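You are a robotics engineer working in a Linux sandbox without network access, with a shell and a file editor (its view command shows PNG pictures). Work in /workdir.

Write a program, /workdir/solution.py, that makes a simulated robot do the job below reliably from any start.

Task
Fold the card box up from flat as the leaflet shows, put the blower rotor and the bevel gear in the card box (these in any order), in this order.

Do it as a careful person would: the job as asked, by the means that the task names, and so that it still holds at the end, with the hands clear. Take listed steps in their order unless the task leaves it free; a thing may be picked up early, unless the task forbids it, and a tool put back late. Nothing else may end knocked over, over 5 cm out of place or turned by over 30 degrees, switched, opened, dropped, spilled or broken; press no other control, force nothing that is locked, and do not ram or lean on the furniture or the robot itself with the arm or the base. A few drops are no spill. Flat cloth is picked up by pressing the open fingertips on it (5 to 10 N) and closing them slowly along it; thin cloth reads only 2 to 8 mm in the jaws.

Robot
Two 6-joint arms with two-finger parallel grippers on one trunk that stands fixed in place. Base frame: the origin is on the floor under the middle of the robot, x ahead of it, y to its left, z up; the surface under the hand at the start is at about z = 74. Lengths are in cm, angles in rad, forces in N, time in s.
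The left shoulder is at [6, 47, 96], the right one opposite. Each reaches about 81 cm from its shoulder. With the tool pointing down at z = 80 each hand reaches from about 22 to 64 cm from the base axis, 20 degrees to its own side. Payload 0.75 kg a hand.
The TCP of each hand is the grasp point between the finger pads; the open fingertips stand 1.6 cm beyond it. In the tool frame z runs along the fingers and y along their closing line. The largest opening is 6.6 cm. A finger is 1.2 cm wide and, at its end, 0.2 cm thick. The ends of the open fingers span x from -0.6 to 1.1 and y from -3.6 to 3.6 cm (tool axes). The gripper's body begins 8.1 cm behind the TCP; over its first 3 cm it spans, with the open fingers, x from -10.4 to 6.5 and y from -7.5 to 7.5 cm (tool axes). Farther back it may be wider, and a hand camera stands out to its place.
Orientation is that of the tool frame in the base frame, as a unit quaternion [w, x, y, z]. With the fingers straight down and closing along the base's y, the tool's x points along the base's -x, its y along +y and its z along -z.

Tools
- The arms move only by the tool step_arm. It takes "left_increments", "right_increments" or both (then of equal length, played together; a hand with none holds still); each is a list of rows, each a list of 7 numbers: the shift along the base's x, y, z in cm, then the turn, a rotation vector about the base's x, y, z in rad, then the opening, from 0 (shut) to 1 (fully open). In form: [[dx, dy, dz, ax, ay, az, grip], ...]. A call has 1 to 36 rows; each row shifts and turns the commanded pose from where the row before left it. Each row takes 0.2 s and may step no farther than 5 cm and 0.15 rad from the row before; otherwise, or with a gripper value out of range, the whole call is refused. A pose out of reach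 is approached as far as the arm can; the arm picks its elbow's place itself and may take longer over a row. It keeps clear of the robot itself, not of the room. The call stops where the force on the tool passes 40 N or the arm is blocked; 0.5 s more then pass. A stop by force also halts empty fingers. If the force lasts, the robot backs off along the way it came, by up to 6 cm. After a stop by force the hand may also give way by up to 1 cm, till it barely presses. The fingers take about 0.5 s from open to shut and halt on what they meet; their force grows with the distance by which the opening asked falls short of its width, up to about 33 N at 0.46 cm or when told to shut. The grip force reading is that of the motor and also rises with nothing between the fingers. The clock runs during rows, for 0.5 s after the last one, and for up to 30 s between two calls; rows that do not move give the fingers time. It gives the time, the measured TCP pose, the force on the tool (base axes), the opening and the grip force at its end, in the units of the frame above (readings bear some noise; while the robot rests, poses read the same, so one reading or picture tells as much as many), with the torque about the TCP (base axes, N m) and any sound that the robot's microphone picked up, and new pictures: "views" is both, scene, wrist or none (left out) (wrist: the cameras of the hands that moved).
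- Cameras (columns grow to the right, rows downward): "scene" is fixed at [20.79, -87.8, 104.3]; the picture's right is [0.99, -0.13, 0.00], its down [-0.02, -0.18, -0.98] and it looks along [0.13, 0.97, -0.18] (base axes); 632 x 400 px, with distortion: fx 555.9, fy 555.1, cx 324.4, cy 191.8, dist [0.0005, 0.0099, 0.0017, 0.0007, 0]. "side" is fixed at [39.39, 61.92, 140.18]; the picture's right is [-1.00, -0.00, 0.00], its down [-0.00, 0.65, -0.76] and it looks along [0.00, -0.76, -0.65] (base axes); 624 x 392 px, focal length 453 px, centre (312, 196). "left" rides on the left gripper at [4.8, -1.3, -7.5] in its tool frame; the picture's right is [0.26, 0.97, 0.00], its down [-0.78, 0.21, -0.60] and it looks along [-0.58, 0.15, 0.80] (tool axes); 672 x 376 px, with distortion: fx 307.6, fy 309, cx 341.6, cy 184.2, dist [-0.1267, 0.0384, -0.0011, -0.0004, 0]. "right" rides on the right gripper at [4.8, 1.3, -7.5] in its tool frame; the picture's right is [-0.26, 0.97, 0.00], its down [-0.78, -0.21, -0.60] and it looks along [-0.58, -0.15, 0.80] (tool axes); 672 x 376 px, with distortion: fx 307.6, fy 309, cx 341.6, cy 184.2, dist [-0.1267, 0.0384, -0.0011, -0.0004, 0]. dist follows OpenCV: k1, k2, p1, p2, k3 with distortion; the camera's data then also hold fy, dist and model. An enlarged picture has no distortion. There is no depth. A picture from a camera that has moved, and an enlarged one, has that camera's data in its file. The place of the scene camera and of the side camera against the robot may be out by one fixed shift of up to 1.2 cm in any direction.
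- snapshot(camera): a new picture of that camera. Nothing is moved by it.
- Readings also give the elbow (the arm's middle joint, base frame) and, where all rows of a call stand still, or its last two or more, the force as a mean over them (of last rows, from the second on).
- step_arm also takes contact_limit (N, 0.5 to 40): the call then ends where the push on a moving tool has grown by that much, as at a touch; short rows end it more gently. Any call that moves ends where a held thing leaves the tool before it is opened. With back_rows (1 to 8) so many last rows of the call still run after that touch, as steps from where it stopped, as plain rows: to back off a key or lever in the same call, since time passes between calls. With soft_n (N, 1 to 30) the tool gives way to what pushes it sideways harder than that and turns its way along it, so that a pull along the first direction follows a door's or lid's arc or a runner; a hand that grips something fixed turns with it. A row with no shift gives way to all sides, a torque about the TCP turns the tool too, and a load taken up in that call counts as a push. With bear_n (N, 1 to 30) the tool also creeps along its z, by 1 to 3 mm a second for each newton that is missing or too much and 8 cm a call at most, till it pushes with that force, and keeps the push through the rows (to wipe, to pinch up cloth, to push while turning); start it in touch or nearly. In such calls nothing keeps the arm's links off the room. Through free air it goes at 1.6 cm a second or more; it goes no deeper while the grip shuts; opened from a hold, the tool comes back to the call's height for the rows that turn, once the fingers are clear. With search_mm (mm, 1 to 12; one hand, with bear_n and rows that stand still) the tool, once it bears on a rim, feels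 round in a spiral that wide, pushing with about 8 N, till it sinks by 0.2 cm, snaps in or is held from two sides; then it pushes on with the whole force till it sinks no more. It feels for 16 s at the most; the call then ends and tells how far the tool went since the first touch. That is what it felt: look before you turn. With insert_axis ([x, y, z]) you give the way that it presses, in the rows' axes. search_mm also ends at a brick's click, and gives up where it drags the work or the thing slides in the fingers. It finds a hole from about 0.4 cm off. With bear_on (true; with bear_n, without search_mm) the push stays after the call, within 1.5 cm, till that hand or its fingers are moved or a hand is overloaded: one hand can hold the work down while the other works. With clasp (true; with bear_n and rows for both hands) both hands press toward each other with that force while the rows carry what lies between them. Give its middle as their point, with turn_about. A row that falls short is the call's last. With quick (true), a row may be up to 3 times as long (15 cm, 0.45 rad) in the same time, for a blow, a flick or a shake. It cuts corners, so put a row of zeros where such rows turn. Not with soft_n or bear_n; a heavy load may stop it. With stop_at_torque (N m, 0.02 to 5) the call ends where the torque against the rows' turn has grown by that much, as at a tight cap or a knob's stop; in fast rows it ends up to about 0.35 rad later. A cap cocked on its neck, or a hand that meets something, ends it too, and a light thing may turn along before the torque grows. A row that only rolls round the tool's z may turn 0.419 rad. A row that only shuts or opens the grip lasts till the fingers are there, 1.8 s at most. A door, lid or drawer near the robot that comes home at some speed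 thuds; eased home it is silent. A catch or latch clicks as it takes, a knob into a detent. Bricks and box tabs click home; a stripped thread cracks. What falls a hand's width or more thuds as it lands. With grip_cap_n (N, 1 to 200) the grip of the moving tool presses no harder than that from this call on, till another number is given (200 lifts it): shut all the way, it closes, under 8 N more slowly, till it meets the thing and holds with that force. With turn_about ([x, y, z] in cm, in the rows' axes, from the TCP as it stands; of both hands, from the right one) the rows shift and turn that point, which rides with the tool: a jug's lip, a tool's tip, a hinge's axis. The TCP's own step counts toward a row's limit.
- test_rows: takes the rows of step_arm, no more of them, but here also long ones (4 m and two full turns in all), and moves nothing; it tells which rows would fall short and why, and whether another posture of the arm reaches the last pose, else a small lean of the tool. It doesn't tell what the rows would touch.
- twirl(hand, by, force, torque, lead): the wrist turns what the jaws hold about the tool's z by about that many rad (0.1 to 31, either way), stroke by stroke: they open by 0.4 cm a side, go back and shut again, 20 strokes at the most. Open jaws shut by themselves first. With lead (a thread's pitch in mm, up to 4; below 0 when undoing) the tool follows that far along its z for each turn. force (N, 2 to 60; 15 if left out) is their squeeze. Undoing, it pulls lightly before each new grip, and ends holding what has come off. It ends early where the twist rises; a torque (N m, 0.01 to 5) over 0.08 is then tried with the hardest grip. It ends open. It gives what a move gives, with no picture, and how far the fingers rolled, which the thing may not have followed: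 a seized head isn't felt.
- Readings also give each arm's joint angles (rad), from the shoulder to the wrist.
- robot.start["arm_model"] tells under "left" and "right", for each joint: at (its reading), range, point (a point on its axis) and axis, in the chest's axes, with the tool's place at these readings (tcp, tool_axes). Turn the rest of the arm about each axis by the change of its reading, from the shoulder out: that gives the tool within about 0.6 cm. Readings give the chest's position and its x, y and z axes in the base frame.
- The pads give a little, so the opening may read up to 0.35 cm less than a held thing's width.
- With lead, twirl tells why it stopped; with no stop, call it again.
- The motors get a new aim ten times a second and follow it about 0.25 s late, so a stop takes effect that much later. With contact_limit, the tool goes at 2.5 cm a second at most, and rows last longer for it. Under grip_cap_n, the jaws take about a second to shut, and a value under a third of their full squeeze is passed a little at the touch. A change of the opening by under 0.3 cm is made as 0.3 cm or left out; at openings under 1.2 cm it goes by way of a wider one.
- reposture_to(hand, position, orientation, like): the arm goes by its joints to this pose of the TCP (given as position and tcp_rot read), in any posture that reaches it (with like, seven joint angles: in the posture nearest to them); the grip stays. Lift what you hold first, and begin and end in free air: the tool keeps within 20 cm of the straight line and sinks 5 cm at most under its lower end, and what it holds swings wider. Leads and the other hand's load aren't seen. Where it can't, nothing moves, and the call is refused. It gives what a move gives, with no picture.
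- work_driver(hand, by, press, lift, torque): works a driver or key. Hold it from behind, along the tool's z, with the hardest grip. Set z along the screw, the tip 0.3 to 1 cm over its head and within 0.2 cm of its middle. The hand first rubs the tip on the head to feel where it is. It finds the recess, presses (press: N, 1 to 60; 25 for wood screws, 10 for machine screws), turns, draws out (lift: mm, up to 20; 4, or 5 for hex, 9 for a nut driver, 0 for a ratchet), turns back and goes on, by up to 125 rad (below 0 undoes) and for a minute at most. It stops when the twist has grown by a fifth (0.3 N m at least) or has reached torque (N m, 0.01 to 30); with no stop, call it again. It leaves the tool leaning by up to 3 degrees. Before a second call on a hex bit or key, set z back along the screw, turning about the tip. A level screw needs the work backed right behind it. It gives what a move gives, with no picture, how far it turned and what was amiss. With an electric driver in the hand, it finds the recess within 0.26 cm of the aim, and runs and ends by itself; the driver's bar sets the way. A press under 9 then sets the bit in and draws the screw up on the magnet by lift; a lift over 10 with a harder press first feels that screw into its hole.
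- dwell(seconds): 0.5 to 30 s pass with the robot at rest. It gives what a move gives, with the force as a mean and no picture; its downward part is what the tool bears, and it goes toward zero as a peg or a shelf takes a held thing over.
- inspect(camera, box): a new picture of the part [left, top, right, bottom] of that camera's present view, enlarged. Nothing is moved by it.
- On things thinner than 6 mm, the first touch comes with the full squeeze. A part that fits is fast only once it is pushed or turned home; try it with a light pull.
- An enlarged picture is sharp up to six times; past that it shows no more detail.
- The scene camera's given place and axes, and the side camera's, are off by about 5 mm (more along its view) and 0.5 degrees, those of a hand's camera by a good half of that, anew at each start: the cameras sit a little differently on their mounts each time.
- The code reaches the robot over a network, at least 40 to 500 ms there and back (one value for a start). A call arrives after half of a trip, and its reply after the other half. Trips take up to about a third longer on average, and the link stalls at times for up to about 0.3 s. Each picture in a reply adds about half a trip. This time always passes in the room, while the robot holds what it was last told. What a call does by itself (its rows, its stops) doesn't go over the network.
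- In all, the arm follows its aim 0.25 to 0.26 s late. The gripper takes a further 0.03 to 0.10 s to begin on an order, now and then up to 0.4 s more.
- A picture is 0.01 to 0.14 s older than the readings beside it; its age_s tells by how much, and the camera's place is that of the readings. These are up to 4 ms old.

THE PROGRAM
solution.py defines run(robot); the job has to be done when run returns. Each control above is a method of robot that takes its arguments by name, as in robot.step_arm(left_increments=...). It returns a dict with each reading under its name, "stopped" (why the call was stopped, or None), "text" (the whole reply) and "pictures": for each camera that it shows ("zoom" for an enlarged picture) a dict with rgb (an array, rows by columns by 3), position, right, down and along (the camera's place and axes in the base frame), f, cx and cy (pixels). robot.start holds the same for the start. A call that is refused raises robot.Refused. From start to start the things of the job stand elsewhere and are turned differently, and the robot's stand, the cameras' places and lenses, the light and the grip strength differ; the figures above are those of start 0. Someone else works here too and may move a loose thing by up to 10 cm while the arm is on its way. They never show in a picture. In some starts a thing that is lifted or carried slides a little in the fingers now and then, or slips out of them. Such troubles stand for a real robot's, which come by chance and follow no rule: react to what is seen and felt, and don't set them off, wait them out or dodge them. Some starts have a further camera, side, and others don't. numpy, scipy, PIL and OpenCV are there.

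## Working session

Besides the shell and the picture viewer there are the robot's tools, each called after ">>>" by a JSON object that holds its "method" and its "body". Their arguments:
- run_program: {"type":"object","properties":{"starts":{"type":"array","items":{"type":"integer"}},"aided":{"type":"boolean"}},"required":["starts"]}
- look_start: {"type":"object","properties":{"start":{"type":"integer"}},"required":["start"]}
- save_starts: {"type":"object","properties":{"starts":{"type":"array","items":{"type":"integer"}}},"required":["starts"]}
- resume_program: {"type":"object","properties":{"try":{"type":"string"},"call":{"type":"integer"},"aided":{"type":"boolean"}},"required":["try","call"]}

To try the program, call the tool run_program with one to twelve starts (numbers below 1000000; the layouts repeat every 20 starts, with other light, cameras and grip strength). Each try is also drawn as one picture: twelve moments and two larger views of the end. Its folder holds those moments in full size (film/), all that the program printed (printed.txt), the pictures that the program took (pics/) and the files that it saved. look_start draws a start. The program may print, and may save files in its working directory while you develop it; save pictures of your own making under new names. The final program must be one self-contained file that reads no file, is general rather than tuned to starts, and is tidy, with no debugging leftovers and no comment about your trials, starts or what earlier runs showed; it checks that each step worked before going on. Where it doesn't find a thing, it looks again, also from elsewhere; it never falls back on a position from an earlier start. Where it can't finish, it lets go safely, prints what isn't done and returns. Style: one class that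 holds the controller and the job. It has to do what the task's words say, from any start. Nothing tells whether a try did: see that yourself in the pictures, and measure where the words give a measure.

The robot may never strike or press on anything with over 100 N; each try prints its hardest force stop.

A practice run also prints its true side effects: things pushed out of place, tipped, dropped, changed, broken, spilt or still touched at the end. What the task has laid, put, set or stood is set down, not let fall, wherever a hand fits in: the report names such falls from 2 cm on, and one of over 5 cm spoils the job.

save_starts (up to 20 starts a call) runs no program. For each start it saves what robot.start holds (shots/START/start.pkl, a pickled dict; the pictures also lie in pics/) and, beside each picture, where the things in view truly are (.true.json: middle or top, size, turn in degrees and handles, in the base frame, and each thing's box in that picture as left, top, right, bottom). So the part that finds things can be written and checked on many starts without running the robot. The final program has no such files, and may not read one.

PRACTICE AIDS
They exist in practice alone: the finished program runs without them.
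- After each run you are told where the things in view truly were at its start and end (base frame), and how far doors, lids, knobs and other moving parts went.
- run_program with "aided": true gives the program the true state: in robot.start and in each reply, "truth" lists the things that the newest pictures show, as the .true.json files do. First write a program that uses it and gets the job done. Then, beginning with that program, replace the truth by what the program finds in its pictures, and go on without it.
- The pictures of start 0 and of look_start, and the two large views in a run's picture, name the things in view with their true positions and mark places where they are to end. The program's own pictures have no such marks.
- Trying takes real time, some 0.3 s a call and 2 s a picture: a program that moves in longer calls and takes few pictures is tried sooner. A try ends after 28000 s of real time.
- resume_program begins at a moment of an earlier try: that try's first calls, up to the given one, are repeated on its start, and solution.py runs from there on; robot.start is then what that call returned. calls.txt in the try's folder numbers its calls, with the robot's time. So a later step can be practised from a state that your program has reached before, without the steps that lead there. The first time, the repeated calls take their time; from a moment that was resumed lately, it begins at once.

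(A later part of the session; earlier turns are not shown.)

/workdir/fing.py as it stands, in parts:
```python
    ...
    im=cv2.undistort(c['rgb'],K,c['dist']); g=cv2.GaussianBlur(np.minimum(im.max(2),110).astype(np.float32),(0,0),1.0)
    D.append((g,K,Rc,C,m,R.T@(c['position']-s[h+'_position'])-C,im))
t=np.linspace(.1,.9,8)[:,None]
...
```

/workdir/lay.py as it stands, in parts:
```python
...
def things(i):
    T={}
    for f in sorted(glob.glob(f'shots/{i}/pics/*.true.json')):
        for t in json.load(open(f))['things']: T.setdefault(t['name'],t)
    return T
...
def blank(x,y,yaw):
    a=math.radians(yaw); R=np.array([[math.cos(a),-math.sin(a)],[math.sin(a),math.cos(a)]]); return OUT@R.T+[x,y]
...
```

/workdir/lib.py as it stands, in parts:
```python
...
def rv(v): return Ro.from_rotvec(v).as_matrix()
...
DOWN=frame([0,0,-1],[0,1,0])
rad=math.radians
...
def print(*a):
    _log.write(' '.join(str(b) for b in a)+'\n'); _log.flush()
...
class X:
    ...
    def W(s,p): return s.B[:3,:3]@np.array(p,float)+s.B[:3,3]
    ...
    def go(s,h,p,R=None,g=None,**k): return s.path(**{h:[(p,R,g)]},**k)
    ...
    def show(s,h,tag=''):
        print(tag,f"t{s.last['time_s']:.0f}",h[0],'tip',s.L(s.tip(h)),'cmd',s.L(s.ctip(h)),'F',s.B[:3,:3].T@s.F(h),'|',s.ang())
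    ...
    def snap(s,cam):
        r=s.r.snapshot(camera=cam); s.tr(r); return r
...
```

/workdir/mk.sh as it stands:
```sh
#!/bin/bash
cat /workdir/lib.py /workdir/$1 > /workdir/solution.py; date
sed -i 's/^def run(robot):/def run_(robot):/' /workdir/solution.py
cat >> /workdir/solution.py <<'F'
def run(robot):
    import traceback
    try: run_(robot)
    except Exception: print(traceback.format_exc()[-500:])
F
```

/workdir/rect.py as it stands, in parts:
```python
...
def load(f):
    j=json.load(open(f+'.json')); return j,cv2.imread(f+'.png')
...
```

```bash
cd /workdir && cat > vis.py <<'F'
import itertools
import math

import cv2
import numpy as np
from scipy.ndimage import map_coordinates
from scipy.spatial.transform import Rotation

TABLE = 74.0
HALF_CARD = 0.15
TIP = np.array([0.37, 0.0, 1.6])
OPEN = 6.6
HANDS = ("left", "right")
EX, EY, EZ = np.eye(3)


def turn(axis, degrees):
    return Rotation.from_rotvec(np.multiply(axis, math.radians(degrees))).as_matrix()


def rotvec(matrix):
    return Rotation.from_matrix(matrix).as_rotvec()


def from_rotvec(vector):
    return Rotation.from_rotvec(vector).as_matrix()


def from_quaternion(q):
    return Rotation.from_quat([q[1], q[2], q[3], q[0]]).as_matrix()


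def unit(v):
    v = np.asarray(v, float)
    return v / np.maximum(np.linalg.norm(v, axis=-1, keepdims=True), 1e-9)


# ---- The blank. Its frame: x across, y along, z up from the table. ----

def wall(side):
    return 1 + (side > 0)


def ear(side, end):
    return 3 + 2 * (side > 0) + (end > 0)


def outer(end):
    return 7 + 3 * (end > 0)


def build_panels():
    """Each panel: parent, hinge point, hinge axis, convex outline, which edges are cut."""
    panels = [None] * 13

    def add(index, parent, pivot, axis, outline, cut, sx=1, sy=1):
        points = np.array([(x * sx, y * sy, HALF_CARD) for x, y in outline])
        panels[index] = (parent, np.array([*pivot, HALF_CARD]), np.array(axis, float), points, cut)

    add(0, -1, (0, 0), EZ, [(-6.65, -10.8), (6.65, -10.8), (6.65, 10.8), (-6.65, 10.8)], ())
    for s in (-1, 1):
        add(wall(s), 0, (6.65 * s, 0), -s * EY, [(6.65, -10.5), (12.9, -10.5), (12.9, 10.5), (6.65, 10.5)], (1,), s)
        for e in (-1, 1):
            outline = [(6.95, 10.5), (12.72, 10.5), (12.45, 14.2), (11.15, 16.63), (7.3, 16.63), (6.95, 16.3)]
            add(ear(s, e), wall(s), (0, 10.5 * e), e * EX, outline, (1, 2, 3, 4, 5), s, e)
        strips = ((10.8, 17.1, 6.73, 6.73), (17.1, 17.8, 6.33, 6.3), (17.8, 23.77, 6.3, 6.02))
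        for k, (near, far, w0, w1) in enumerate(strips):
            add(outer(s) + k, outer(s) + k - 1 if k else 0, (0, near * s), s * EX,
                [(-w0, near), (w0, near), (w1, far), (-w1, far)], (1, 2, 3) if k == 2 else (1, 3), 1, s)
    return panels


PANELS = build_panels()
SLOTS = [np.array([3.47 * s, 10.155 * e]) for s in (-1, 1) for e in (-1, 1)]
SLOT_HALF = np.array([1.39, 0.225])


def build_outline():
    """Bounding planes of every panel, and points spread along all their edges."""
    planes, rim = [], []
    for index, (_, _, _, points, cut) in enumerate(PANELS):
        rows = [(*EZ, 2 * HALF_CARD, 1), (*-EZ, 0, 1)]
        for k, (a, b) in enumerate(zip(points, np.roll(points, -1, 0))):
            along = unit(b - a)
            out = np.cross(along, EZ)
            out *= np.sign(out @ (a - points.mean(0)))
            rows.append((*out, out @ a + (0 if k in cut else 0.1), 2 if k in cut else 1))
            count = int(np.linalg.norm(b - a) / 0.55)
            for t in (np.arange(count) + 0.5) / max(count, 1):
                p = a + (b - a) * t
                if not (abs(p[1]) > 23.7 and 1.9 < abs(p[0]) < 5):
                    rim += [(index, *(p + face * HALF_CARD * EZ), *along) for face in (-1, 1)]
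        planes.append(np.array(rows))
    for slot in SLOTS:
        for s in (-1, 1):
            rim += [(0, slot[0] + x, slot[1] + s * SLOT_HALF[1], 2 * HALF_CARD, *EX) for x in (-0.9, -0.3, 0.3, 0.9)]
            rim.append((0, slot[0] + s * SLOT_HALF[0], slot[1], 2 * HALF_CARD, *EY))
    rim = np.array(rim)
    return planes, rim[:, 0].astype(int), rim[:, 1:4], rim[:, 4:]


PLANES, RIM_PANEL, RIM_POINT, RIM_ALONG = build_outline()
CARRIES = np.eye(13, dtype=bool)
for _child in range(1, 13):
    CARRIES[:, _child] |= CARRIES[:, PANELS[_child][0]]


def place_panels(box, angles):
    """Rotation and shift of each panel for a box pose (x, y, heading) and hinge angles, in degrees."""
    rotations, shifts = [turn(EZ, box[2])], [np.array([box[0], box[1], TABLE])]
    for (parent, pivot, axis, _, _), angle in zip(PANELS[1:], angles[1:]):
        r = turn(axis, angle)
        shifts.append(shifts[parent] + rotations[parent] @ (pivot - r @ pivot))
        rotations.append(rotations[parent] @ r)
    return np.array(rotations), np.array(shifts)


def cast(placed, eye, rays):
    """What each ray meets first (0 nothing, 1 a card face, 2 a cut edge), and how far along it."""
    label, depth = np.zeros(len(rays), int), np.full(len(rays), np.inf)
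    for index, (r, t, planes) in enumerate(zip(*placed, PLANES)):
        start, way = (eye - t) @ r, rays @ r
        slope = way @ planes[:, :3].T
        reach = (planes[:, 3] - planes[:, :3] @ start) / np.where(abs(slope) < 1e-9, 1e-9, slope)
        entries = np.where(slope < 0, reach, -np.inf)
        enter, leave = entries.max(1), np.where(slope >= 0, reach, np.inf).min(1)
        hit = (enter < leave) & (enter > 0) & (enter < depth)
        if index == 0:
            spot = (start + way * np.where(hit, enter, 0)[:, None])[:, :2]
            hit &= ~(abs(abs(spot) - SLOTS[-1]) < SLOT_HALF).all(1)
        label[hit], depth[hit] = planes[entries.argmax(1), 4][hit], enter[hit]
    return label, depth


# ---- Pictures ----

def finger_edges(opening):
    edges = []
    for s in (-1, 1):
        y = s * opening / 2
        edges += [((-0.12, y, 1.6), (0.86, y, 1.6)), ((-0.12, y, 1.6), (-1.27, y + 0.28 * s, -1.9)),
                  ((0.86, y + 0.08 * s, 1.6), (1.49, y + 1.31 * s, -1.4))]
    return np.array(edges)


def sample(image, points):
    return map_coordinates(image, [points[..., 1], points[..., 0]], order=1, mode="nearest")


class View:
    """An undistorted picture with its camera."""

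    def __init__(self, picture):
        self.K = np.array([[picture["f"], 0, picture["cx"]],
                           [0, picture.get("fy", picture["f"]), picture["cy"]], [0, 0, 1.0]])
        rgb = np.ascontiguousarray(picture["rgb"], np.uint8)
        if picture.get("dist") is not None:
            rgb = cv2.undistort(rgb, self.K, np.array(picture["dist"], float))
        self.rgb = cv2.GaussianBlur(rgb.astype(np.float32), (0, 0), 0.7)
        self.eye = np.array(picture["position"], float)
        u, _, vt = np.linalg.svd(np.c_[picture["right"], picture["down"], picture["along"]])
        self.axes = u @ vt
        self.pivot, self.hand = self.eye, None
        self.valid = np.zeros(rgb.shape[:2], np.uint8)
        self.valid[2:-2, 2:-2] = 1
        red, green, blue = self.rgb.transpose(2, 0, 1)
        self.warm = np.maximum(red - blue, 0)
        self.tint = (red - blue) / (red + blue + 12)
        self.light = self.rgb.mean(2)
        self.card = (self.tint > 0.19) & (red > 45) & (green > 0.62 * red) & (green < 0.95 * red)
        self.bare = (self.tint < 0.16) & (self.light > 50)

    def project(self, points):
        q = (points - self.eye) @ self.axes @ self.K.T
        return q[..., :2] / np.maximum(q[..., 2:], 1e-3)

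    def rays(self, pixels):
        return np.concatenate([pixels, np.ones_like(pixels[..., :1])], -1) @ (self.axes @ np.linalg.inv(self.K)).T

    def usable(self, pixels):
        u, v = np.round(np.clip(pixels, -1, 1e4)).astype(int).T
        height, width = self.valid.shape
        return self.valid[np.clip(v, 0, height - 1), np.clip(u, 0, width - 1)].T > 0

    def shift(self, offset, rotation):
        r = from_rotvec(rotation)
        self.eye, self.axes = self.pivot + offset + r @ (self.eye - self.pivot), r @ self.axes
        self.pivot = self.pivot + offset

    def mount(self, hand, position, rotation, eye, axes, opening):
        """Put the camera on a hand at this pose, and blank out that hand's fingers."""
        self.eye, self.axes = eye, axes
        for s in (-1, 1):
            corners = [(x, s * (opening / 2 + y), z) for x, y, z in
                       ((-0.2, 0, 1.65), (0.95, 0, 1.65), (0.95, 0.2, 1.65), (-2.2, 0.2, -4.5), (2.25, 0.2, -4.5),
                        (2.25, 2.75, -4.5), (1.6, 1.5, -1.4), (0, 4.5, -4.5), (-2.4, 0.2, -7), (1.5, 0.2, -7), (1, 5, -7))]
            hull = cv2.convexHull(np.int32(np.clip(self.project(np.array(corners)), -5000, 5000)))
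            cv2.fillConvexPoly(self.valid, hull, 0)
            cv2.polylines(self.valid, [hull], True, 0, 5)
        self.hand, self.pivot = hand, position + rotation @ TIP
        self.eye, self.axes = position + rotation @ eye, rotation @ axes


def find_mount(view, eye, axes, opening):
    """The hand camera's true place in the tool frame, from where the fingertips show."""
    light = cv2.GaussianBlur(np.minimum(view.rgb.max(2), 110), (0, 0), 0.7)
    grid = np.array(list(itertools.product(range(-6, 7), repeat=3)))
    for step in (0.12, 0.025):
        eyes = eye + grid * step
        q = (finger_edges(opening) - eyes[:, None, None]) @ axes @ view.K.T
        q = q[..., :2] / q[..., 2:]
        a, b = q[:, :, 0], q[:, :, 1]
        normal = unit((b - a)[..., ::-1] * [1, -1])
        middle = q.reshape(len(eyes), 2, 6, 2).mean(2).repeat(3, 1)
        normal = 1.2 * (normal * np.sign((((a + b) / 2 - middle) * normal).sum(-1, keepdims=True)))[:, :, None]
        points = a[:, :, None] + (b - a)[:, :, None] * np.linspace(0.1, 0.9, 8)[:, None]
        eye = eyes[(sample(light, points + normal) - sample(light, points - normal)).mean((1, 2)).argmax()]
    return eye


def match_edges(view, placed, radius):
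    """Pair the model's visible card borders with borders in the picture, up to `radius` pixels away."""
    r, t = placed[0][RIM_PANEL], placed[1][RIM_PANEL]
    points = np.einsum("nij,nj->ni", r, RIM_POINT) + t
    pixels = view.project(points)
    along = unit(view.project(points + 0.05 * np.einsum("nij,nj->ni", r, RIM_ALONG)) - pixels)
    keep = np.flatnonzero(view.usable(pixels) & ((points - view.eye) @ view.axes[:, 2] > 3))
    points, pixels, along = points[keep], pixels[keep], along[keep]
    normal = along[:, ::-1] * [1, -1]
    seen = cast(placed, view.eye, points - view.eye)[1] > 1 - 0.25 / np.linalg.norm(points - view.eye, axis=1)
    sides = np.array([cast(placed, view.eye, view.rays(pixels + d * normal))[0] == 1 for d in (-2, -0.4, 0.4, 1.1, 2, -1.1)])
    ahead, behind = sides[[2, 3, 4]], sides[[1, 5, 0]]
    forward, backward = behind.all(0) & ~ahead[:2].any(0), ahead.all(0) & ~behind[:2].any(0)
    normal[backward] *= -1
    chosen = seen & (forward | backward)
    keep, points, pixels, along, normal = keep[chosen], points[chosen], pixels[chosen], along[chosen], normal[chosen]
    steps = np.arange(-radius - 3, radius + 3.1, 0.5)
    line = pixels[:, None] + normal[:, None] * steps[:, None]
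    warm, tint = (sum(sample(image, line + k * along[:, None]) for k in (-2, 0, 2)) / 3 for image in (view.warm, view.tint))
    inside, beyond = (warm[:, 2:-10] + warm[:, 4:-8]) / 2, (warm[:, 8:-4] + warm[:, 9:-3]) / 2
    usable = view.usable(line)
    strength = (inside - beyond) / (inside + beyond + 15) * (tint[:, 2:-10] > 0.18) * usable[:, :-12] * usable[:, 12:]
    steps = steps[6:-6]
    slope = (warm[:, 5:-7] - warm[:, 7:-5]) / (inside + beyond + 15)
    score = np.where(strength > 0.12, np.minimum(strength, 0.3) + slope, 0) * np.exp(-0.5 * (steps / radius) ** 2)
    best = score.argmax(1) if len(score) else np.zeros(0, int)
    found = score[np.arange(len(best)), best] > 0
    return RIM_PANEL[keep], points, normal, steps[best], found


def fit_box(views, box, angles, box_sd, angle_sd, view_sd, radii=(16, 10, 6, 4, 3)):
    """Refine box pose, hinge angles and camera poses from the card's borders. The views are shifted in place.

    Returns the pose, the angles, the angles' uncertainty, the share of borders that fit and their number.
    """
    box, angles = np.array(box, float), np.array(angles, float)
    sd = np.concatenate([box_sd, angle_sd[1:]] + [np.repeat(s, 3) for s in view_sd]).astype(float)
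    moved = np.zeros(len(sd))
    for radius in radii:
        placed = place_panels(box, angles)
        jacobians, errors, expected = [], [], 0
        for k, view in enumerate(views):
            panel, points, normal, error, found = match_edges(view, placed, radius)
            expected += len(found)
            panel, points, normal, error = panel[found], points[found], normal[found], error[found]
            pixels = view.project(points)
            pull = np.stack([((view.project(points + 0.01 * e) - pixels) * normal).sum(1) / 0.01 for e in np.eye(3)], 1)
            jacobian = np.zeros((len(points), len(sd)))
            jacobian[:, :2] = pull[:, :2]
            for j, (_, pivot, axis, _, _) in enumerate(PANELS):
                lever = points - (placed[0][j] @ pivot + placed[1][j])
                jacobian[:, 2 + j] = np.cross(lever, pull) @ (placed[0][j] @ axis) * CARRIES[j, panel] * math.radians(1)
            jacobian[:, 15 + 6 * k:21 + 6 * k] = -np.c_[pull, np.cross(points - view.pivot, pull) * math.radians(1)]
            jacobians.append(jacobian * sd)
            errors.append(error)
        jacobian, error = np.vstack(jacobians), np.concatenate(errors)
        step = np.zeros(len(sd))
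        for scale in (radius, radius / 2, radius / 3.5, radius / 3.5):
            weight = 1 / (1 + ((error - jacobian @ step) / scale) ** 2) ** 2 / (3 + radius / 2)
            normal_matrix = jacobian.T @ (jacobian * weight[:, None]) + np.eye(len(sd))
            step = np.linalg.solve(normal_matrix, jacobian.T @ (weight * error) - moved)
        moved += step
        change = step * sd
        box += change[:3]
        angles[1:] += change[3:15]
        for k, view in enumerate(views):
            view.shift(change[15 + 6 * k:18 + 6 * k], np.radians(change[18 + 6 * k:21 + 6 * k]))
    good = int((abs(error - jacobian @ step) < 1.5).sum())
    spread = np.sqrt(np.diag(np.linalg.inv(normal_matrix))) * sd
    return box, angles, spread[2:15], good / max(expected, 1), good
F
cat > draw.py <<'F'
from vis import *
def overlay(view,box,angles,radius=3):
    im=np.clip(255*(view.rgb[:,:,::-1]/255.)**.7,0,255).astype(np.uint8).copy()
    im[view.valid==0]=im[view.valid==0]//2+np.uint8([60,0,0])
    panel,points,normal,err,found=match_edges(view,place_panels(box,angles),radius)
    for p,e,f in zip(view.project(points),err,found):
        cv2.circle(im,tuple(np.int32(p*8)),10,(0,200,0) if f and abs(e)<1.5 else (0,255,255) if f else (0,0,255),-1,cv2.LINE_AA,3)
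    return im
def sheet(ims,n=2,out='v/a.png',scale=1):
    h=max(i.shape[0] for i in ims); w=max(i.shape[1] for i in ims); o=[]
    for i in ims: c=np.zeros((h,w,3),np.uint8); c[:i.shape[0],:i.shape[1]]=i; o.append(c)
    while len(o)%n: o.append(o[0]*0)
    im=np.vstack([np.hstack(o[i:i+n]) for i in range(0,len(o),n)])
    cv2.imwrite(out,cv2.resize(im,None,fx=scale,fy=scale,interpolation=cv2.INTER_AREA))
F
cat > t1.py <<'F'
import pickle,time
from draw import *
from lay import things
np.set_printoptions(precision=2,suppress=True,linewidth=200)
ims=[]
for i in range(20):
  s=pickle.load(open(f'shots/{i}/start.pkl','rb')); b=things(i)['card box']; box=[*b['centre'][:2],b['yaw']+90]
  for h,m in(('left',1),('right',-1)):
    v=View(s['pictures'][h]); R=from_quaternion(s[h+'_tcp_rot']); p=np.array(s[h+'_position']); ax=R.T@v.axes
    eye=find_mount(v,np.array([4.8,-1.3*m,-7.5]),ax,6.6); v.mount(h,p,R,eye,ax,6.6); p0,a0=v.pivot.copy(),v.axes.copy()
    t=time.time(); bx,an,sp,sh,n=fit_box([v],box,np.zeros(13),[.03,.03,.3],np.zeros(13),[(1,4)],(40,40,30,20,16,10,6,4,3))
    print(i,h,'shift',v.pivot-p0,'rot',np.degrees(rotvec(v.axes@a0.T)),round(sh,2),n,round(time.time()-t,2))
    if i in(1,6,12): ims.append(overlay(v,bx,an))
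sheet(ims)
F
python3 t1.py
```

```text
0 left shift [ 0.3   0.1  -0.35] rot [ 1.5  -1.39  3.42] 0.74 135 0.14
0 right shift [ 0.6  -0.06 -0.29] rot [-4.6  -1.09 -0.43] 1.0 14 0.04
1 left shift [-0.13 -0.51 -0.22] rot [-6.86  0.65  0.43] 0.82 106 0.11
1 right shift [-0.17  0.41 -0.27] rot [ 2.04  1.6  -0.55] 0.64 37 0.07
2 left shift [ 0.45  0.35 -0.25] rot [ 2.09 -1.3  -2.32] 0.6 126 0.15
2 right shift [-0.    0.12 -0.38] rot [-0.39 -1.01 -0.13] 0.79 62 0.08
3 left shift [ 0.13  0.32 -0.13] rot [ 3.22 -0.29 -3.74] 0.96 48 0.05
3 right shift [ 0.23 -0.   -0.21] rot [-1.96 -2.12 -3.16] 0.98 41 0.04
4 left shift [-0.23 -0.05  0.01] rot [-0.55  1.14  6.99] 0.89 77 0.06
4 right shift [-0.1   0.1   0.06] rot [-0.35 -0.58 -2.85] 0.73 93 0.1
5 left shift [ 0.15  0.26 -0.01] rot [-0.15 -2.23  0.53] 0.48 118 0.18
5 right shift [ 0.28 -0.45 -0.03] rot [-4.45 -2.46  0.39] 0.56 15 0.05
6 left shift [ 0.64  0.56 -0.34] rot [ 3.7  -0.96  0.41] 0.84 166 0.16
6 right shift [-0.39  0.18  0.28] rot [ 3.99  2.23 -0.26] 0.62 26 0.06
7 left shift [-0.24 -0.36 -0.11] rot [-2.02  0.47  0.95] 0.75 185 0.18
7 right shift [ 0.09  0.19 -0.19] rot [-1.8  -0.17  1.46] 0.55 28 0.07
8 left shift [ 0.03  0.55 -0.29] rot [0.38 1.66 2.06] 0.85 106 0.1
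8 right shift [-0.07 -0.28 -0.02] rot [-2.13  0.44 -0.9 ] 1.0 54 0.05
9 left shift [ 0.35 -0.22 -0.25] rot [ 2.64 -2.87 -1.88] 0.69 93 0.11
9 right shift [-0.03 -0.09 -0.19] rot [-1.15  0.71 -2.97] 0.65 24 0.06
10 left shift [-0.15 -0.39  0.06] rot [-2.92  0.41  2.86] 0.92 58 0.05
10 right shift [-0.12 -0.19 -0.15] rot [-0.92  1.01 -2.66] 0.68 41 0.07
11 left shift [-0.03  0.15  0.06] rot [-1.68  2.94  1.55] 0.74 193 0.18
11 right shift [0.19 0.22 0.13] rot [ 1.77 -1.23  2.44] 1.0 26 0.04
12 left shift [ 0.32  0.13 -0.27] rot [ 2.08 -1.69 -2.54] 0.98 105 0.08
12 right shift [-0.09  0.1   0.04] rot [-0.35  1.05 -0.82] 0.91 59 0.07
13 left shift [ 0.2  -0.53 -0.51] rot [-1.57  0.52  2.13] 0.89 93 0.09
13 right shift [ 0.37  0.17 -0.15] rot [-1.32  0.15 -0.92] 0.87 62 0.06
14 left shift [ 0.26  0.23 -0.26] rot [ 2.02 -2.22 -3.43] 0.76 103 0.11
14 right shift [-0.07  0.06 -0.19] rot [ 0.61  1.11 -2.1 ] 1.0 41 0.07
15 left shift [-0.06  0.43 -0.24] rot [0.48 0.98 1.98] 0.87 104 0.1
15 right shift [ 0.64 -0.25  0.03] rot [-2.17 -3.51 -1.78] 0.89 17 0.03
16 left shift [-0.04  0.15 -0.13] rot [-1.63  1.73 -3.39] 0.86 120 0.13
16 right shift [ 0.13  0.55 -0.34] rot [ 1.14 -0.68  1.64] 0.77 55 0.08
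17 left shift [ 0.03 -0.41 -0.15] rot [-1.41 -1.19 -4.37] 0.81 139 0.16
17 right shift [-0.14  0.51 -0.27] rot [ 2.62 -0.45 -5.49] 0.54 37 0.07
18 left shift [-0.08  0.36 -0.04] rot [0.06 2.34 1.02] 0.96 155 0.12
18 right shift [-0.2   0.18 -0.2 ] rot [ 2.82  2.31 -2.14] 0.81 74 0.09
19 left shift [ 0.48  0.05 -0.21] rot [ 3.09 -1.76  0.23] 0.96 94 0.09
19 right shift [ 0.42  0.59 -0.38] rot [ 0.72 -1.1   1.82] 0.76 64 0.08
```

View /workdir/v/a.png

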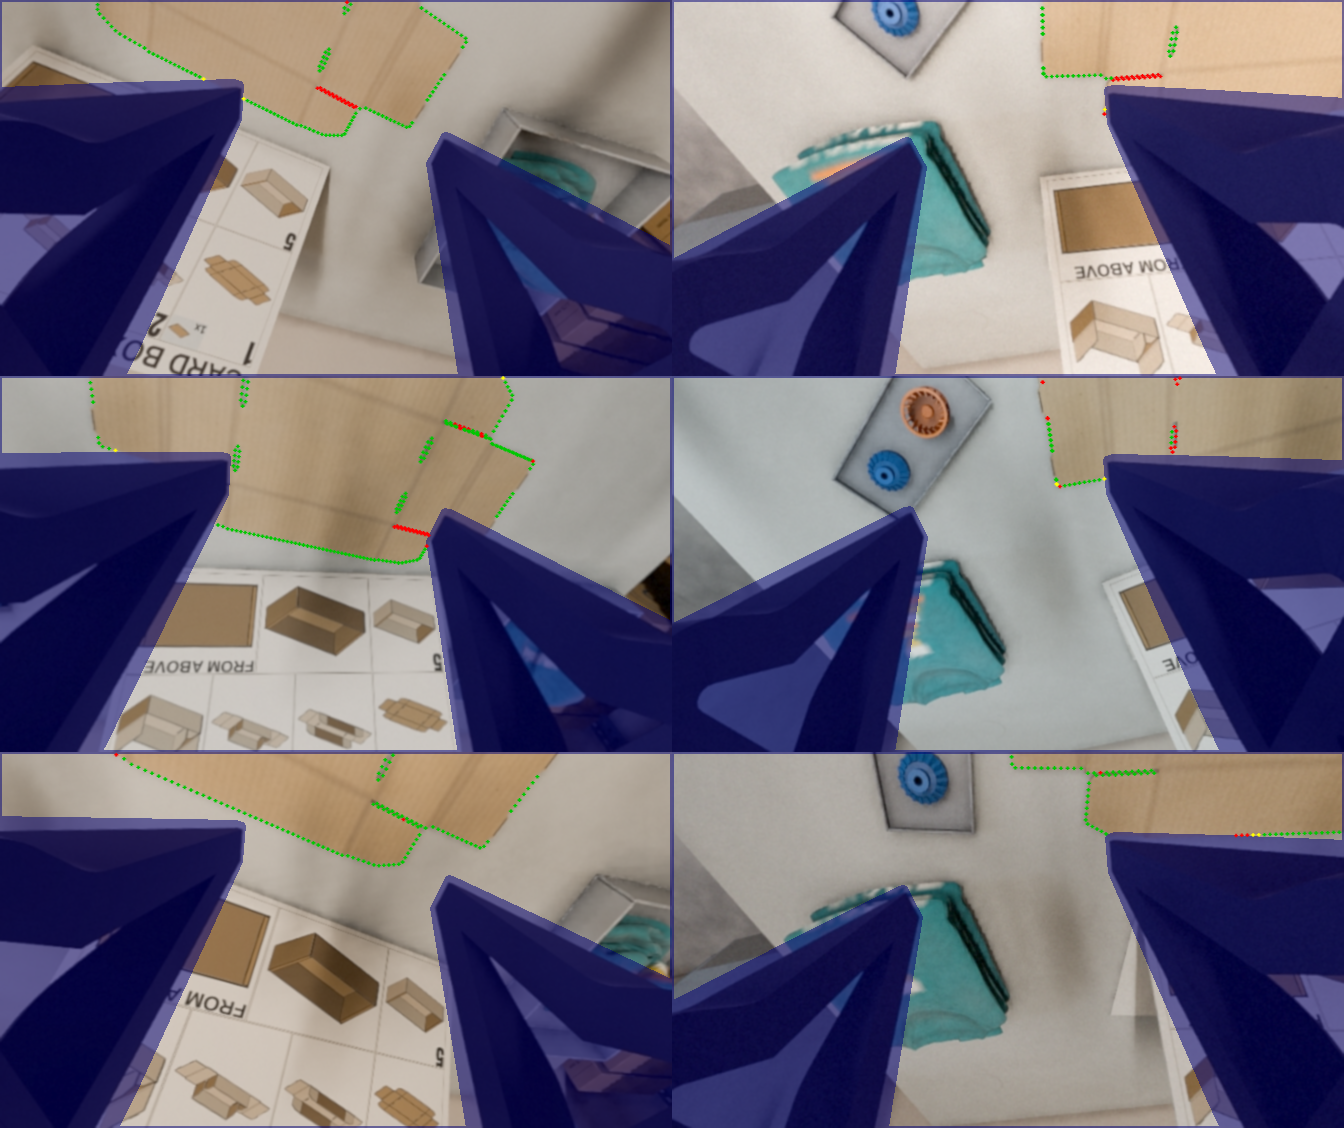

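```bash
cd /workdir && cat > e7.py <<'F'
import pickle
def run(robot):
    x=X(robot); x.box(); W,D=x.W,x.D; h='left'; P=[]
    def R(yaw,ax=0,ay=0): return rv([rad(ax),rad(ay),0])@rv([0,0,rad(yaw)])@DOWN
    def look(tag):
        r=x.snap(h); P.append((tag,x.last[h+'_position'],x.last[h+'_tcp_rot'],x.last[h+'_opening'],x.last[h+'_joint angles'],r['pictures'][h]))
    for p,r in [((-6,12,14),(0,)),((-6,12,8),(0,)),((-6,12,4),(0,)),((-6,12,8),(0,)),((-2,12,8),(0,)),((-6,12,8),(0,)),((-6,12,8),(0,-25)),((-6,12,8),(0,)),((-6,12,8),(0,25)),((-6,12,8),(0,)),
                ((-6,12,8),(0,0,25)),((-6,12,8),(0,)),((-2,12,8),(0,0,-20)),((-6,12,8),(0,)),((-6,4,8),(45,)),((-6,4,8),(90,)),((6,4,8),(90,)),((6,4,8),(90,0,-25)),((6,4,8),(90,)),((6,4,8),(90,0,25)),((6,4,8),(90,)),((0,12,8),(0,)),((0,18,8),(-90,)),((0,-4,8),(-90,)),((0,-4,8),(-90,-25))]:
        x.go(h,W(p),R(*r),1); look((p,r))
    pickle.dump((robot.start,P),open('P.pkl','wb'))
F
./mk.sh e7.py
cat > t2.py <<'F'
import pickle,time,glob
from draw import *
np.set_printoptions(precision=2,suppress=True,linewidth=200)
s,P=pickle.load(open(sorted(glob.glob('runs/*/P.pkl'))[-1],'rb')); ims=[]
b=[t for t in s['truth'] if t['name']=='card box'][0]; box=[*b['centre'][:2],b['yaw']+90]; h='left'
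v=View(s['pictures'][h]); R=from_quaternion(s[h+'_tcp_rot']); ax=R.T@v.axes; eye=find_mount(v,np.array([4.8,-1.3,-7.5]),ax,6.6)
for tag,p,q,o,j,pic in P:
    v=View(pic); R=from_quaternion(q); v.mount(h,np.array(p),R,eye,ax,o); p0,a0=v.pivot.copy(),v.axes.copy()
    bx,an,sp,sh,n=fit_box([v],box,np.zeros(13),[.01,.01,.01],np.zeros(13),[(1,4)],(40,40,30,20,16,10,6,4,3)); w=np.degrees(rotvec(v.axes@a0.T))
    print(str(tag).ljust(28),'d',v.pivot-p0,'w',w,'tool',R.T@w,round(sh,2),n,np.degrees(j).round()[[0,1,3,4,5,6]])
    ims.append(overlay(v,bx,an))
sheet([ims[i] for i in(1,2,6,10,15,17,22,24)],scale=.8)
F
```

```text
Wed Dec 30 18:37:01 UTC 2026
```

>>> {"method": "run_program", "body": {"starts": [10], "aided": true}}

```text
start 10: the program ran to its end; ended at 54 s after 50 calls; force stops 0; side effects: none; picture: runs/021_start10/film.png
truly, at the start (base frame, cm): card box middle [35.0, 14.2, 74.1], turned -90.0 degrees; blower rotor middle [31.6, -16.5, 75.7], turned -112.0 degrees; card box inside top [35.4, 14.2, 74.3], turned -90.0 degrees; bevel gear middle [39.0, -19.6, 75.6], turned -112.0 degrees; card box left back ear middle [44.8, 27.6, 74.1], turned to 0.0 degrees (shut 90.0, open 0.0); card box left outer wall middle [35.1, 28.2, 74.1], turned to 0.0 degrees (shut 90.0, open 0.0); card box left wall top middle [35.1, 31.7, 74.1], turned to 0.0 degrees (shut 90.0, open 0.0); card box back wall middle [44.9, 14.2, 74.1], turned to 0.0 degrees (shut 90.0, open 0.0); card box left inner wall middle [35.1, 35.1, 74.1], turned to 0.0 degrees (shut 90.0, open 0.0); card box right inner wall middle [35.0, -6.7, 74.1], turned to 0.0 degrees (shut 90.0, open 0.0); order tray middle [35.3, -18.0, 74.6], turned -112.0 degrees; card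 box right wall top middle [35.0, -3.3, 74.1], turned to 0.0 degrees (shut 90.0, open 0.0); card box right outer wall middle [35.0, 0.2, 74.1], turned to 0.0 degrees (shut 90.0, open 0.0); card box left front ear middle [25.4, 27.7, 74.1], turned to 0.0 degrees (shut 90.0, open 0.0); card box right front ear middle [25.3, 0.7, 74.1], turned to 0.0 degrees (shut 90.0, open 0.0); card box right back ear middle [44.7, 0.7, 74.1], turned to 0.0 degrees (shut 90.0, open 0.0)
truly, at the end (base frame, cm): card box middle [35.0, 14.2, 74.1], turned -90.0 degrees; blower rotor middle [31.6, -16.5, 75.7], turned -112.0 degrees; card box inside top [35.4, 14.2, 74.3], turned -90.0 degrees; bevel gear middle [39.0, -19.6, 75.6], turned -112.0 degrees; card box back wall middle [44.9, 14.2, 74.1], turned to 0.0 degrees (shut 90.0, open 0.0); card box front wall middle [25.2, 14.2, 74.1], turned to 0.0 degrees (shut 90.0, open 0.0); card box right outer wall middle [35.0, 0.2, 74.1], turned to 0.0 degrees (shut 90.0, open 0.0); card box right back ear middle [44.7, 0.7, 74.1], turned to 0.0 degrees (shut 90.0, open 0.0); card box right front ear middle [25.3, 0.7, 74.1], turned to 0.0 degrees (shut 90.0, open 0.0); card box right wall top middle [35.0, -3.3, 74.1], turned to 0.0 degrees (shut 90.0, open 0.0); card box left outer wall middle [35.1, 28.2, 74.1], turned to 0.0 degrees (shut 90.0, open 0.0); card box right inner wall middle [35.0, -6.7, 74.1], turned to 0.0 degrees (shut 90.0, open 0.0); card box left back ear middle [44.8, 27.6, 74.1], turned to 0.0 degrees (shut 90.0, open 0.0); card box left front ear middle [25.4, 27.7, 74.1], turned to 0.0 degrees (shut 90.0, open 0.0); card box left wall top middle [35.1, 31.7, 74.1], turned to 0.0 degrees (shut 90.0, open 0.0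); card box left inner wall middle [35.1, 35.1, 74.1], turned to 0.0 degrees (shut 90.0, open 0.0)
truly, parts that move: card box left back ear turns from 90 (shut) to 0 (open) degrees: 0 at the start, 0 to 0 on the way, 0 at the end; card box left outer wall turns from 90 (shut) to 0 (open) degrees: 0 at the start, 0 to 0 on the way, 0 at the end; card box left wall top turns from 90 (shut) to 0 (open) degrees: 0 at the start, 0 to 0 on the way, 0 at the end; card box back wall turns from 90 (shut) to 0 (open) degrees: 0 at the start, 0 to 0 on the way, 0 at the end; card box left inner wall turns from 90 (shut) to 0 (open) degrees: 0 at the start, 0 to 0 on the way, 0 at the end; card box right inner wall turns from 90 (shut) to 0 (open) degrees: 0 at the start, 0 to 0 on the way, 0 at the end; card box right wall top turns from 90 (shut) to 0 (open) degrees: 0 at the start, 0 to 0 on the way, 0 at the end; card box right outer wall turns from 90 (shut) to 0 (open) degrees: 0 at the start, 0 to 0 on the way, 0 at the end
```

```bash
cd /workdir && cat $(ls -d runs/* | tail -1)/log.txt; python3 t2.py
```

```text
((-6, 12, 14), (0,))         d [-0.41 -0.51 -0.18] w [-3.01  0.17  3.1 ] tool [ 3.    0.21 -3.11] 0.96 129 [ 42.  -0. 123.  -1.  58.  43.]
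((-6, 12, 8), (0,))          d [-0.19 -0.54 -0.22] w [-2.5   0.1   3.53] tool [ 2.44  0.08 -3.58] 0.98 122 [ 43.   6. 128.  -1.  45.  43.]
((-6, 12, 4), (0,))          d [-0.09 -0.49 -0.16] w [-2.38  0.01  3.83] tool [ 2.32 -0.02 -3.87] 0.94 117 [ 43.  12. 130.  -1.  37.  43.]
((-6, 12, 8), (0,))          d [-0.19 -0.51 -0.08] w [-2.35  0.17  3.69] tool [ 2.36  0.22 -3.68] 0.93 119 [ 43.   7. 129.  -1.  45.  43.]
((-2, 12, 8), (0,))          d [-0.12 -0.48 -0.04] w [-2.83  0.26  3.6 ] tool [ 2.8   0.29 -3.62] 0.98 118 [ 38.  11. 122.  -1.  47.  39.]
((-6, 12, 8), (0,))          d [-0.21 -0.49 -0.15] w [-2.61  0.09  3.65] tool [ 2.59  0.12 -3.67] 0.95 118 [ 42.   7. 127.  -1.  45.  43.]
((-6, 12, 8), (0, -25))      d [ 0.38 -0.25  0.11] w [-1.84  0.37  4.28] tool [ 1.81 -1.46 -4.06] 0.88 141 [ 27.   3. 140.  43.  33.  -8.]
((-6, 12, 8), (0,))          d [-0.1  -0.47 -0.18] w [-1.91  0.13  3.48] tool [ 1.88  0.11 -3.5 ] 0.93 117 [ 42.   6. 129.  -0.  44.  42.]
((-6, 12, 8), (0, 25))       d [-0.56 -0.45 -0.52] w [-2.25 -0.12  3.3 ] tool [ 2.23  1.27 -3.06] 0.97 119 [ 52.  19. 115. -16.  67.  61.]
((-6, 12, 8), (0,))          d [-0.22 -0.55 -0.16] w [-2.68  0.03  3.68] tool [ 2.63  0.06 -3.71] 0.94 117 [ 43.   7. 128.  -1.  45.  43.]
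((-6, 12, 8), (0, 0, 25))    d [-0.06 -0.63 -0.03] w [-2.11  0.29  3.96] tool [ 3.55  0.33 -2.74] 0.99 111 [ 33.  19. 113.  14.  69.  26.]
((-6, 12, 8), (0,))          d [-0.14 -0.49 -0.13] w [-2.48 -0.11  3.57] tool [ 2.47 -0.1  -3.58] 0.94 117 [ 42.   7. 128.  -0.  45.  42.]
((-2, 12, 8), (0, 0, -20))   d [-0.24 -0.3  -0.06] w [-3.11  0.62  2.98] tool [ 1.91  0.64 -3.86] 0.95 77 [ 47.   6. 133. -29.  30.  71.]
((-6, 12, 8), (0,))          d [-0.25 -0.57 -0.16] w [-2.52  0.33  3.84] tool [ 2.47  0.33 -3.87] 0.93 117 [ 43.   6. 129.  -1.  45.  43.]
((-6, 4, 8), (45,))          d [-0.22 -0.5   0.05] w [-2.95  0.57  3.67] tool [ 1.6   2.52 -3.69] 0.97 132 [ 52.  15. 115.  -2.  50.  98.]
((-6, 4, 8), (90,))          d [-0.25 -0.5   0.02] w [-2.77 -0.    3.6 ] tool [-0.15  2.77 -3.6 ] 1.0 91 [ 52.  16. 114.  -2.  52. 143.]
((6, 4, 8), (90,))           d [-0.08 -0.26 -0.07] w [-2.93  0.09  3.67] tool [-0.25  2.92 -3.67] 1.0 118 [ 40.  29.  93.  -2.  60. 131.]
((6, 4, 8), (90, 0, -25))    d [-0.33 -0.07 -0.03] w [-3.51  0.21  2.87] tool [-0.4   2.03 -4.04] 0.99 92 [ 48.  23. 109. -33.  38. 163.]
((6, 4, 8), (90,))           d [-0.2  -0.28 -0.08] w [-2.85  0.32  3.89] tool [-0.47  2.85 -3.87] 1.0 119 [ 40.  29.  93.  -2.  60. 131.]
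((6, 4, 8), (90, 0, 25))     d [-0.15 -0.35 -0.03] w [-2.25 -0.1   3.83] tool [-0.01  3.66 -2.52] 0.88 121 [ 34.  44.  70.  12.  89. 121.]
((6, 4, 8), (90,))           d [-0.11 -0.21 -0.04] w [-2.87 -0.21  3.75] tool [ 0.07  2.95 -3.7 ] 0.99 117 [ 40.  30.  91.  -1.  61. 130.]
((0, 12, 8), (0,))           d [-0.17 -0.39 -0.04] w [-2.7   0.2   3.44] tool [ 2.69  0.23 -3.45] 1.0 94 [ 36.  14. 117.  -1.  49.  36.]
((0, 18, 8), (-90,))         d [-0.15 -0.49 -0.01] w [-1.55 -0.24  3.78] tool [-0.29 -1.67 -3.73] 0.88 182 [ 26.  10. 123.   2.  47. -65.]
((0, -4, 8), (-90,))         d [-0.16 -0.55 -0.  ] w [-1.53  1.22  3.48] tool [ 1.21 -1.63 -3.44] 0.98 117 [ 51.  31.  89.   1.  61. -40.]
((0, -4, 8), (-90, -25))     d [ 0.21 -0.32  0.31] w [-1.22  1.07  4.32] tool [-0.81 -1.38 -4.33] 0.99 110 [ 43.  24. 107.  32.  38. -71.]
```

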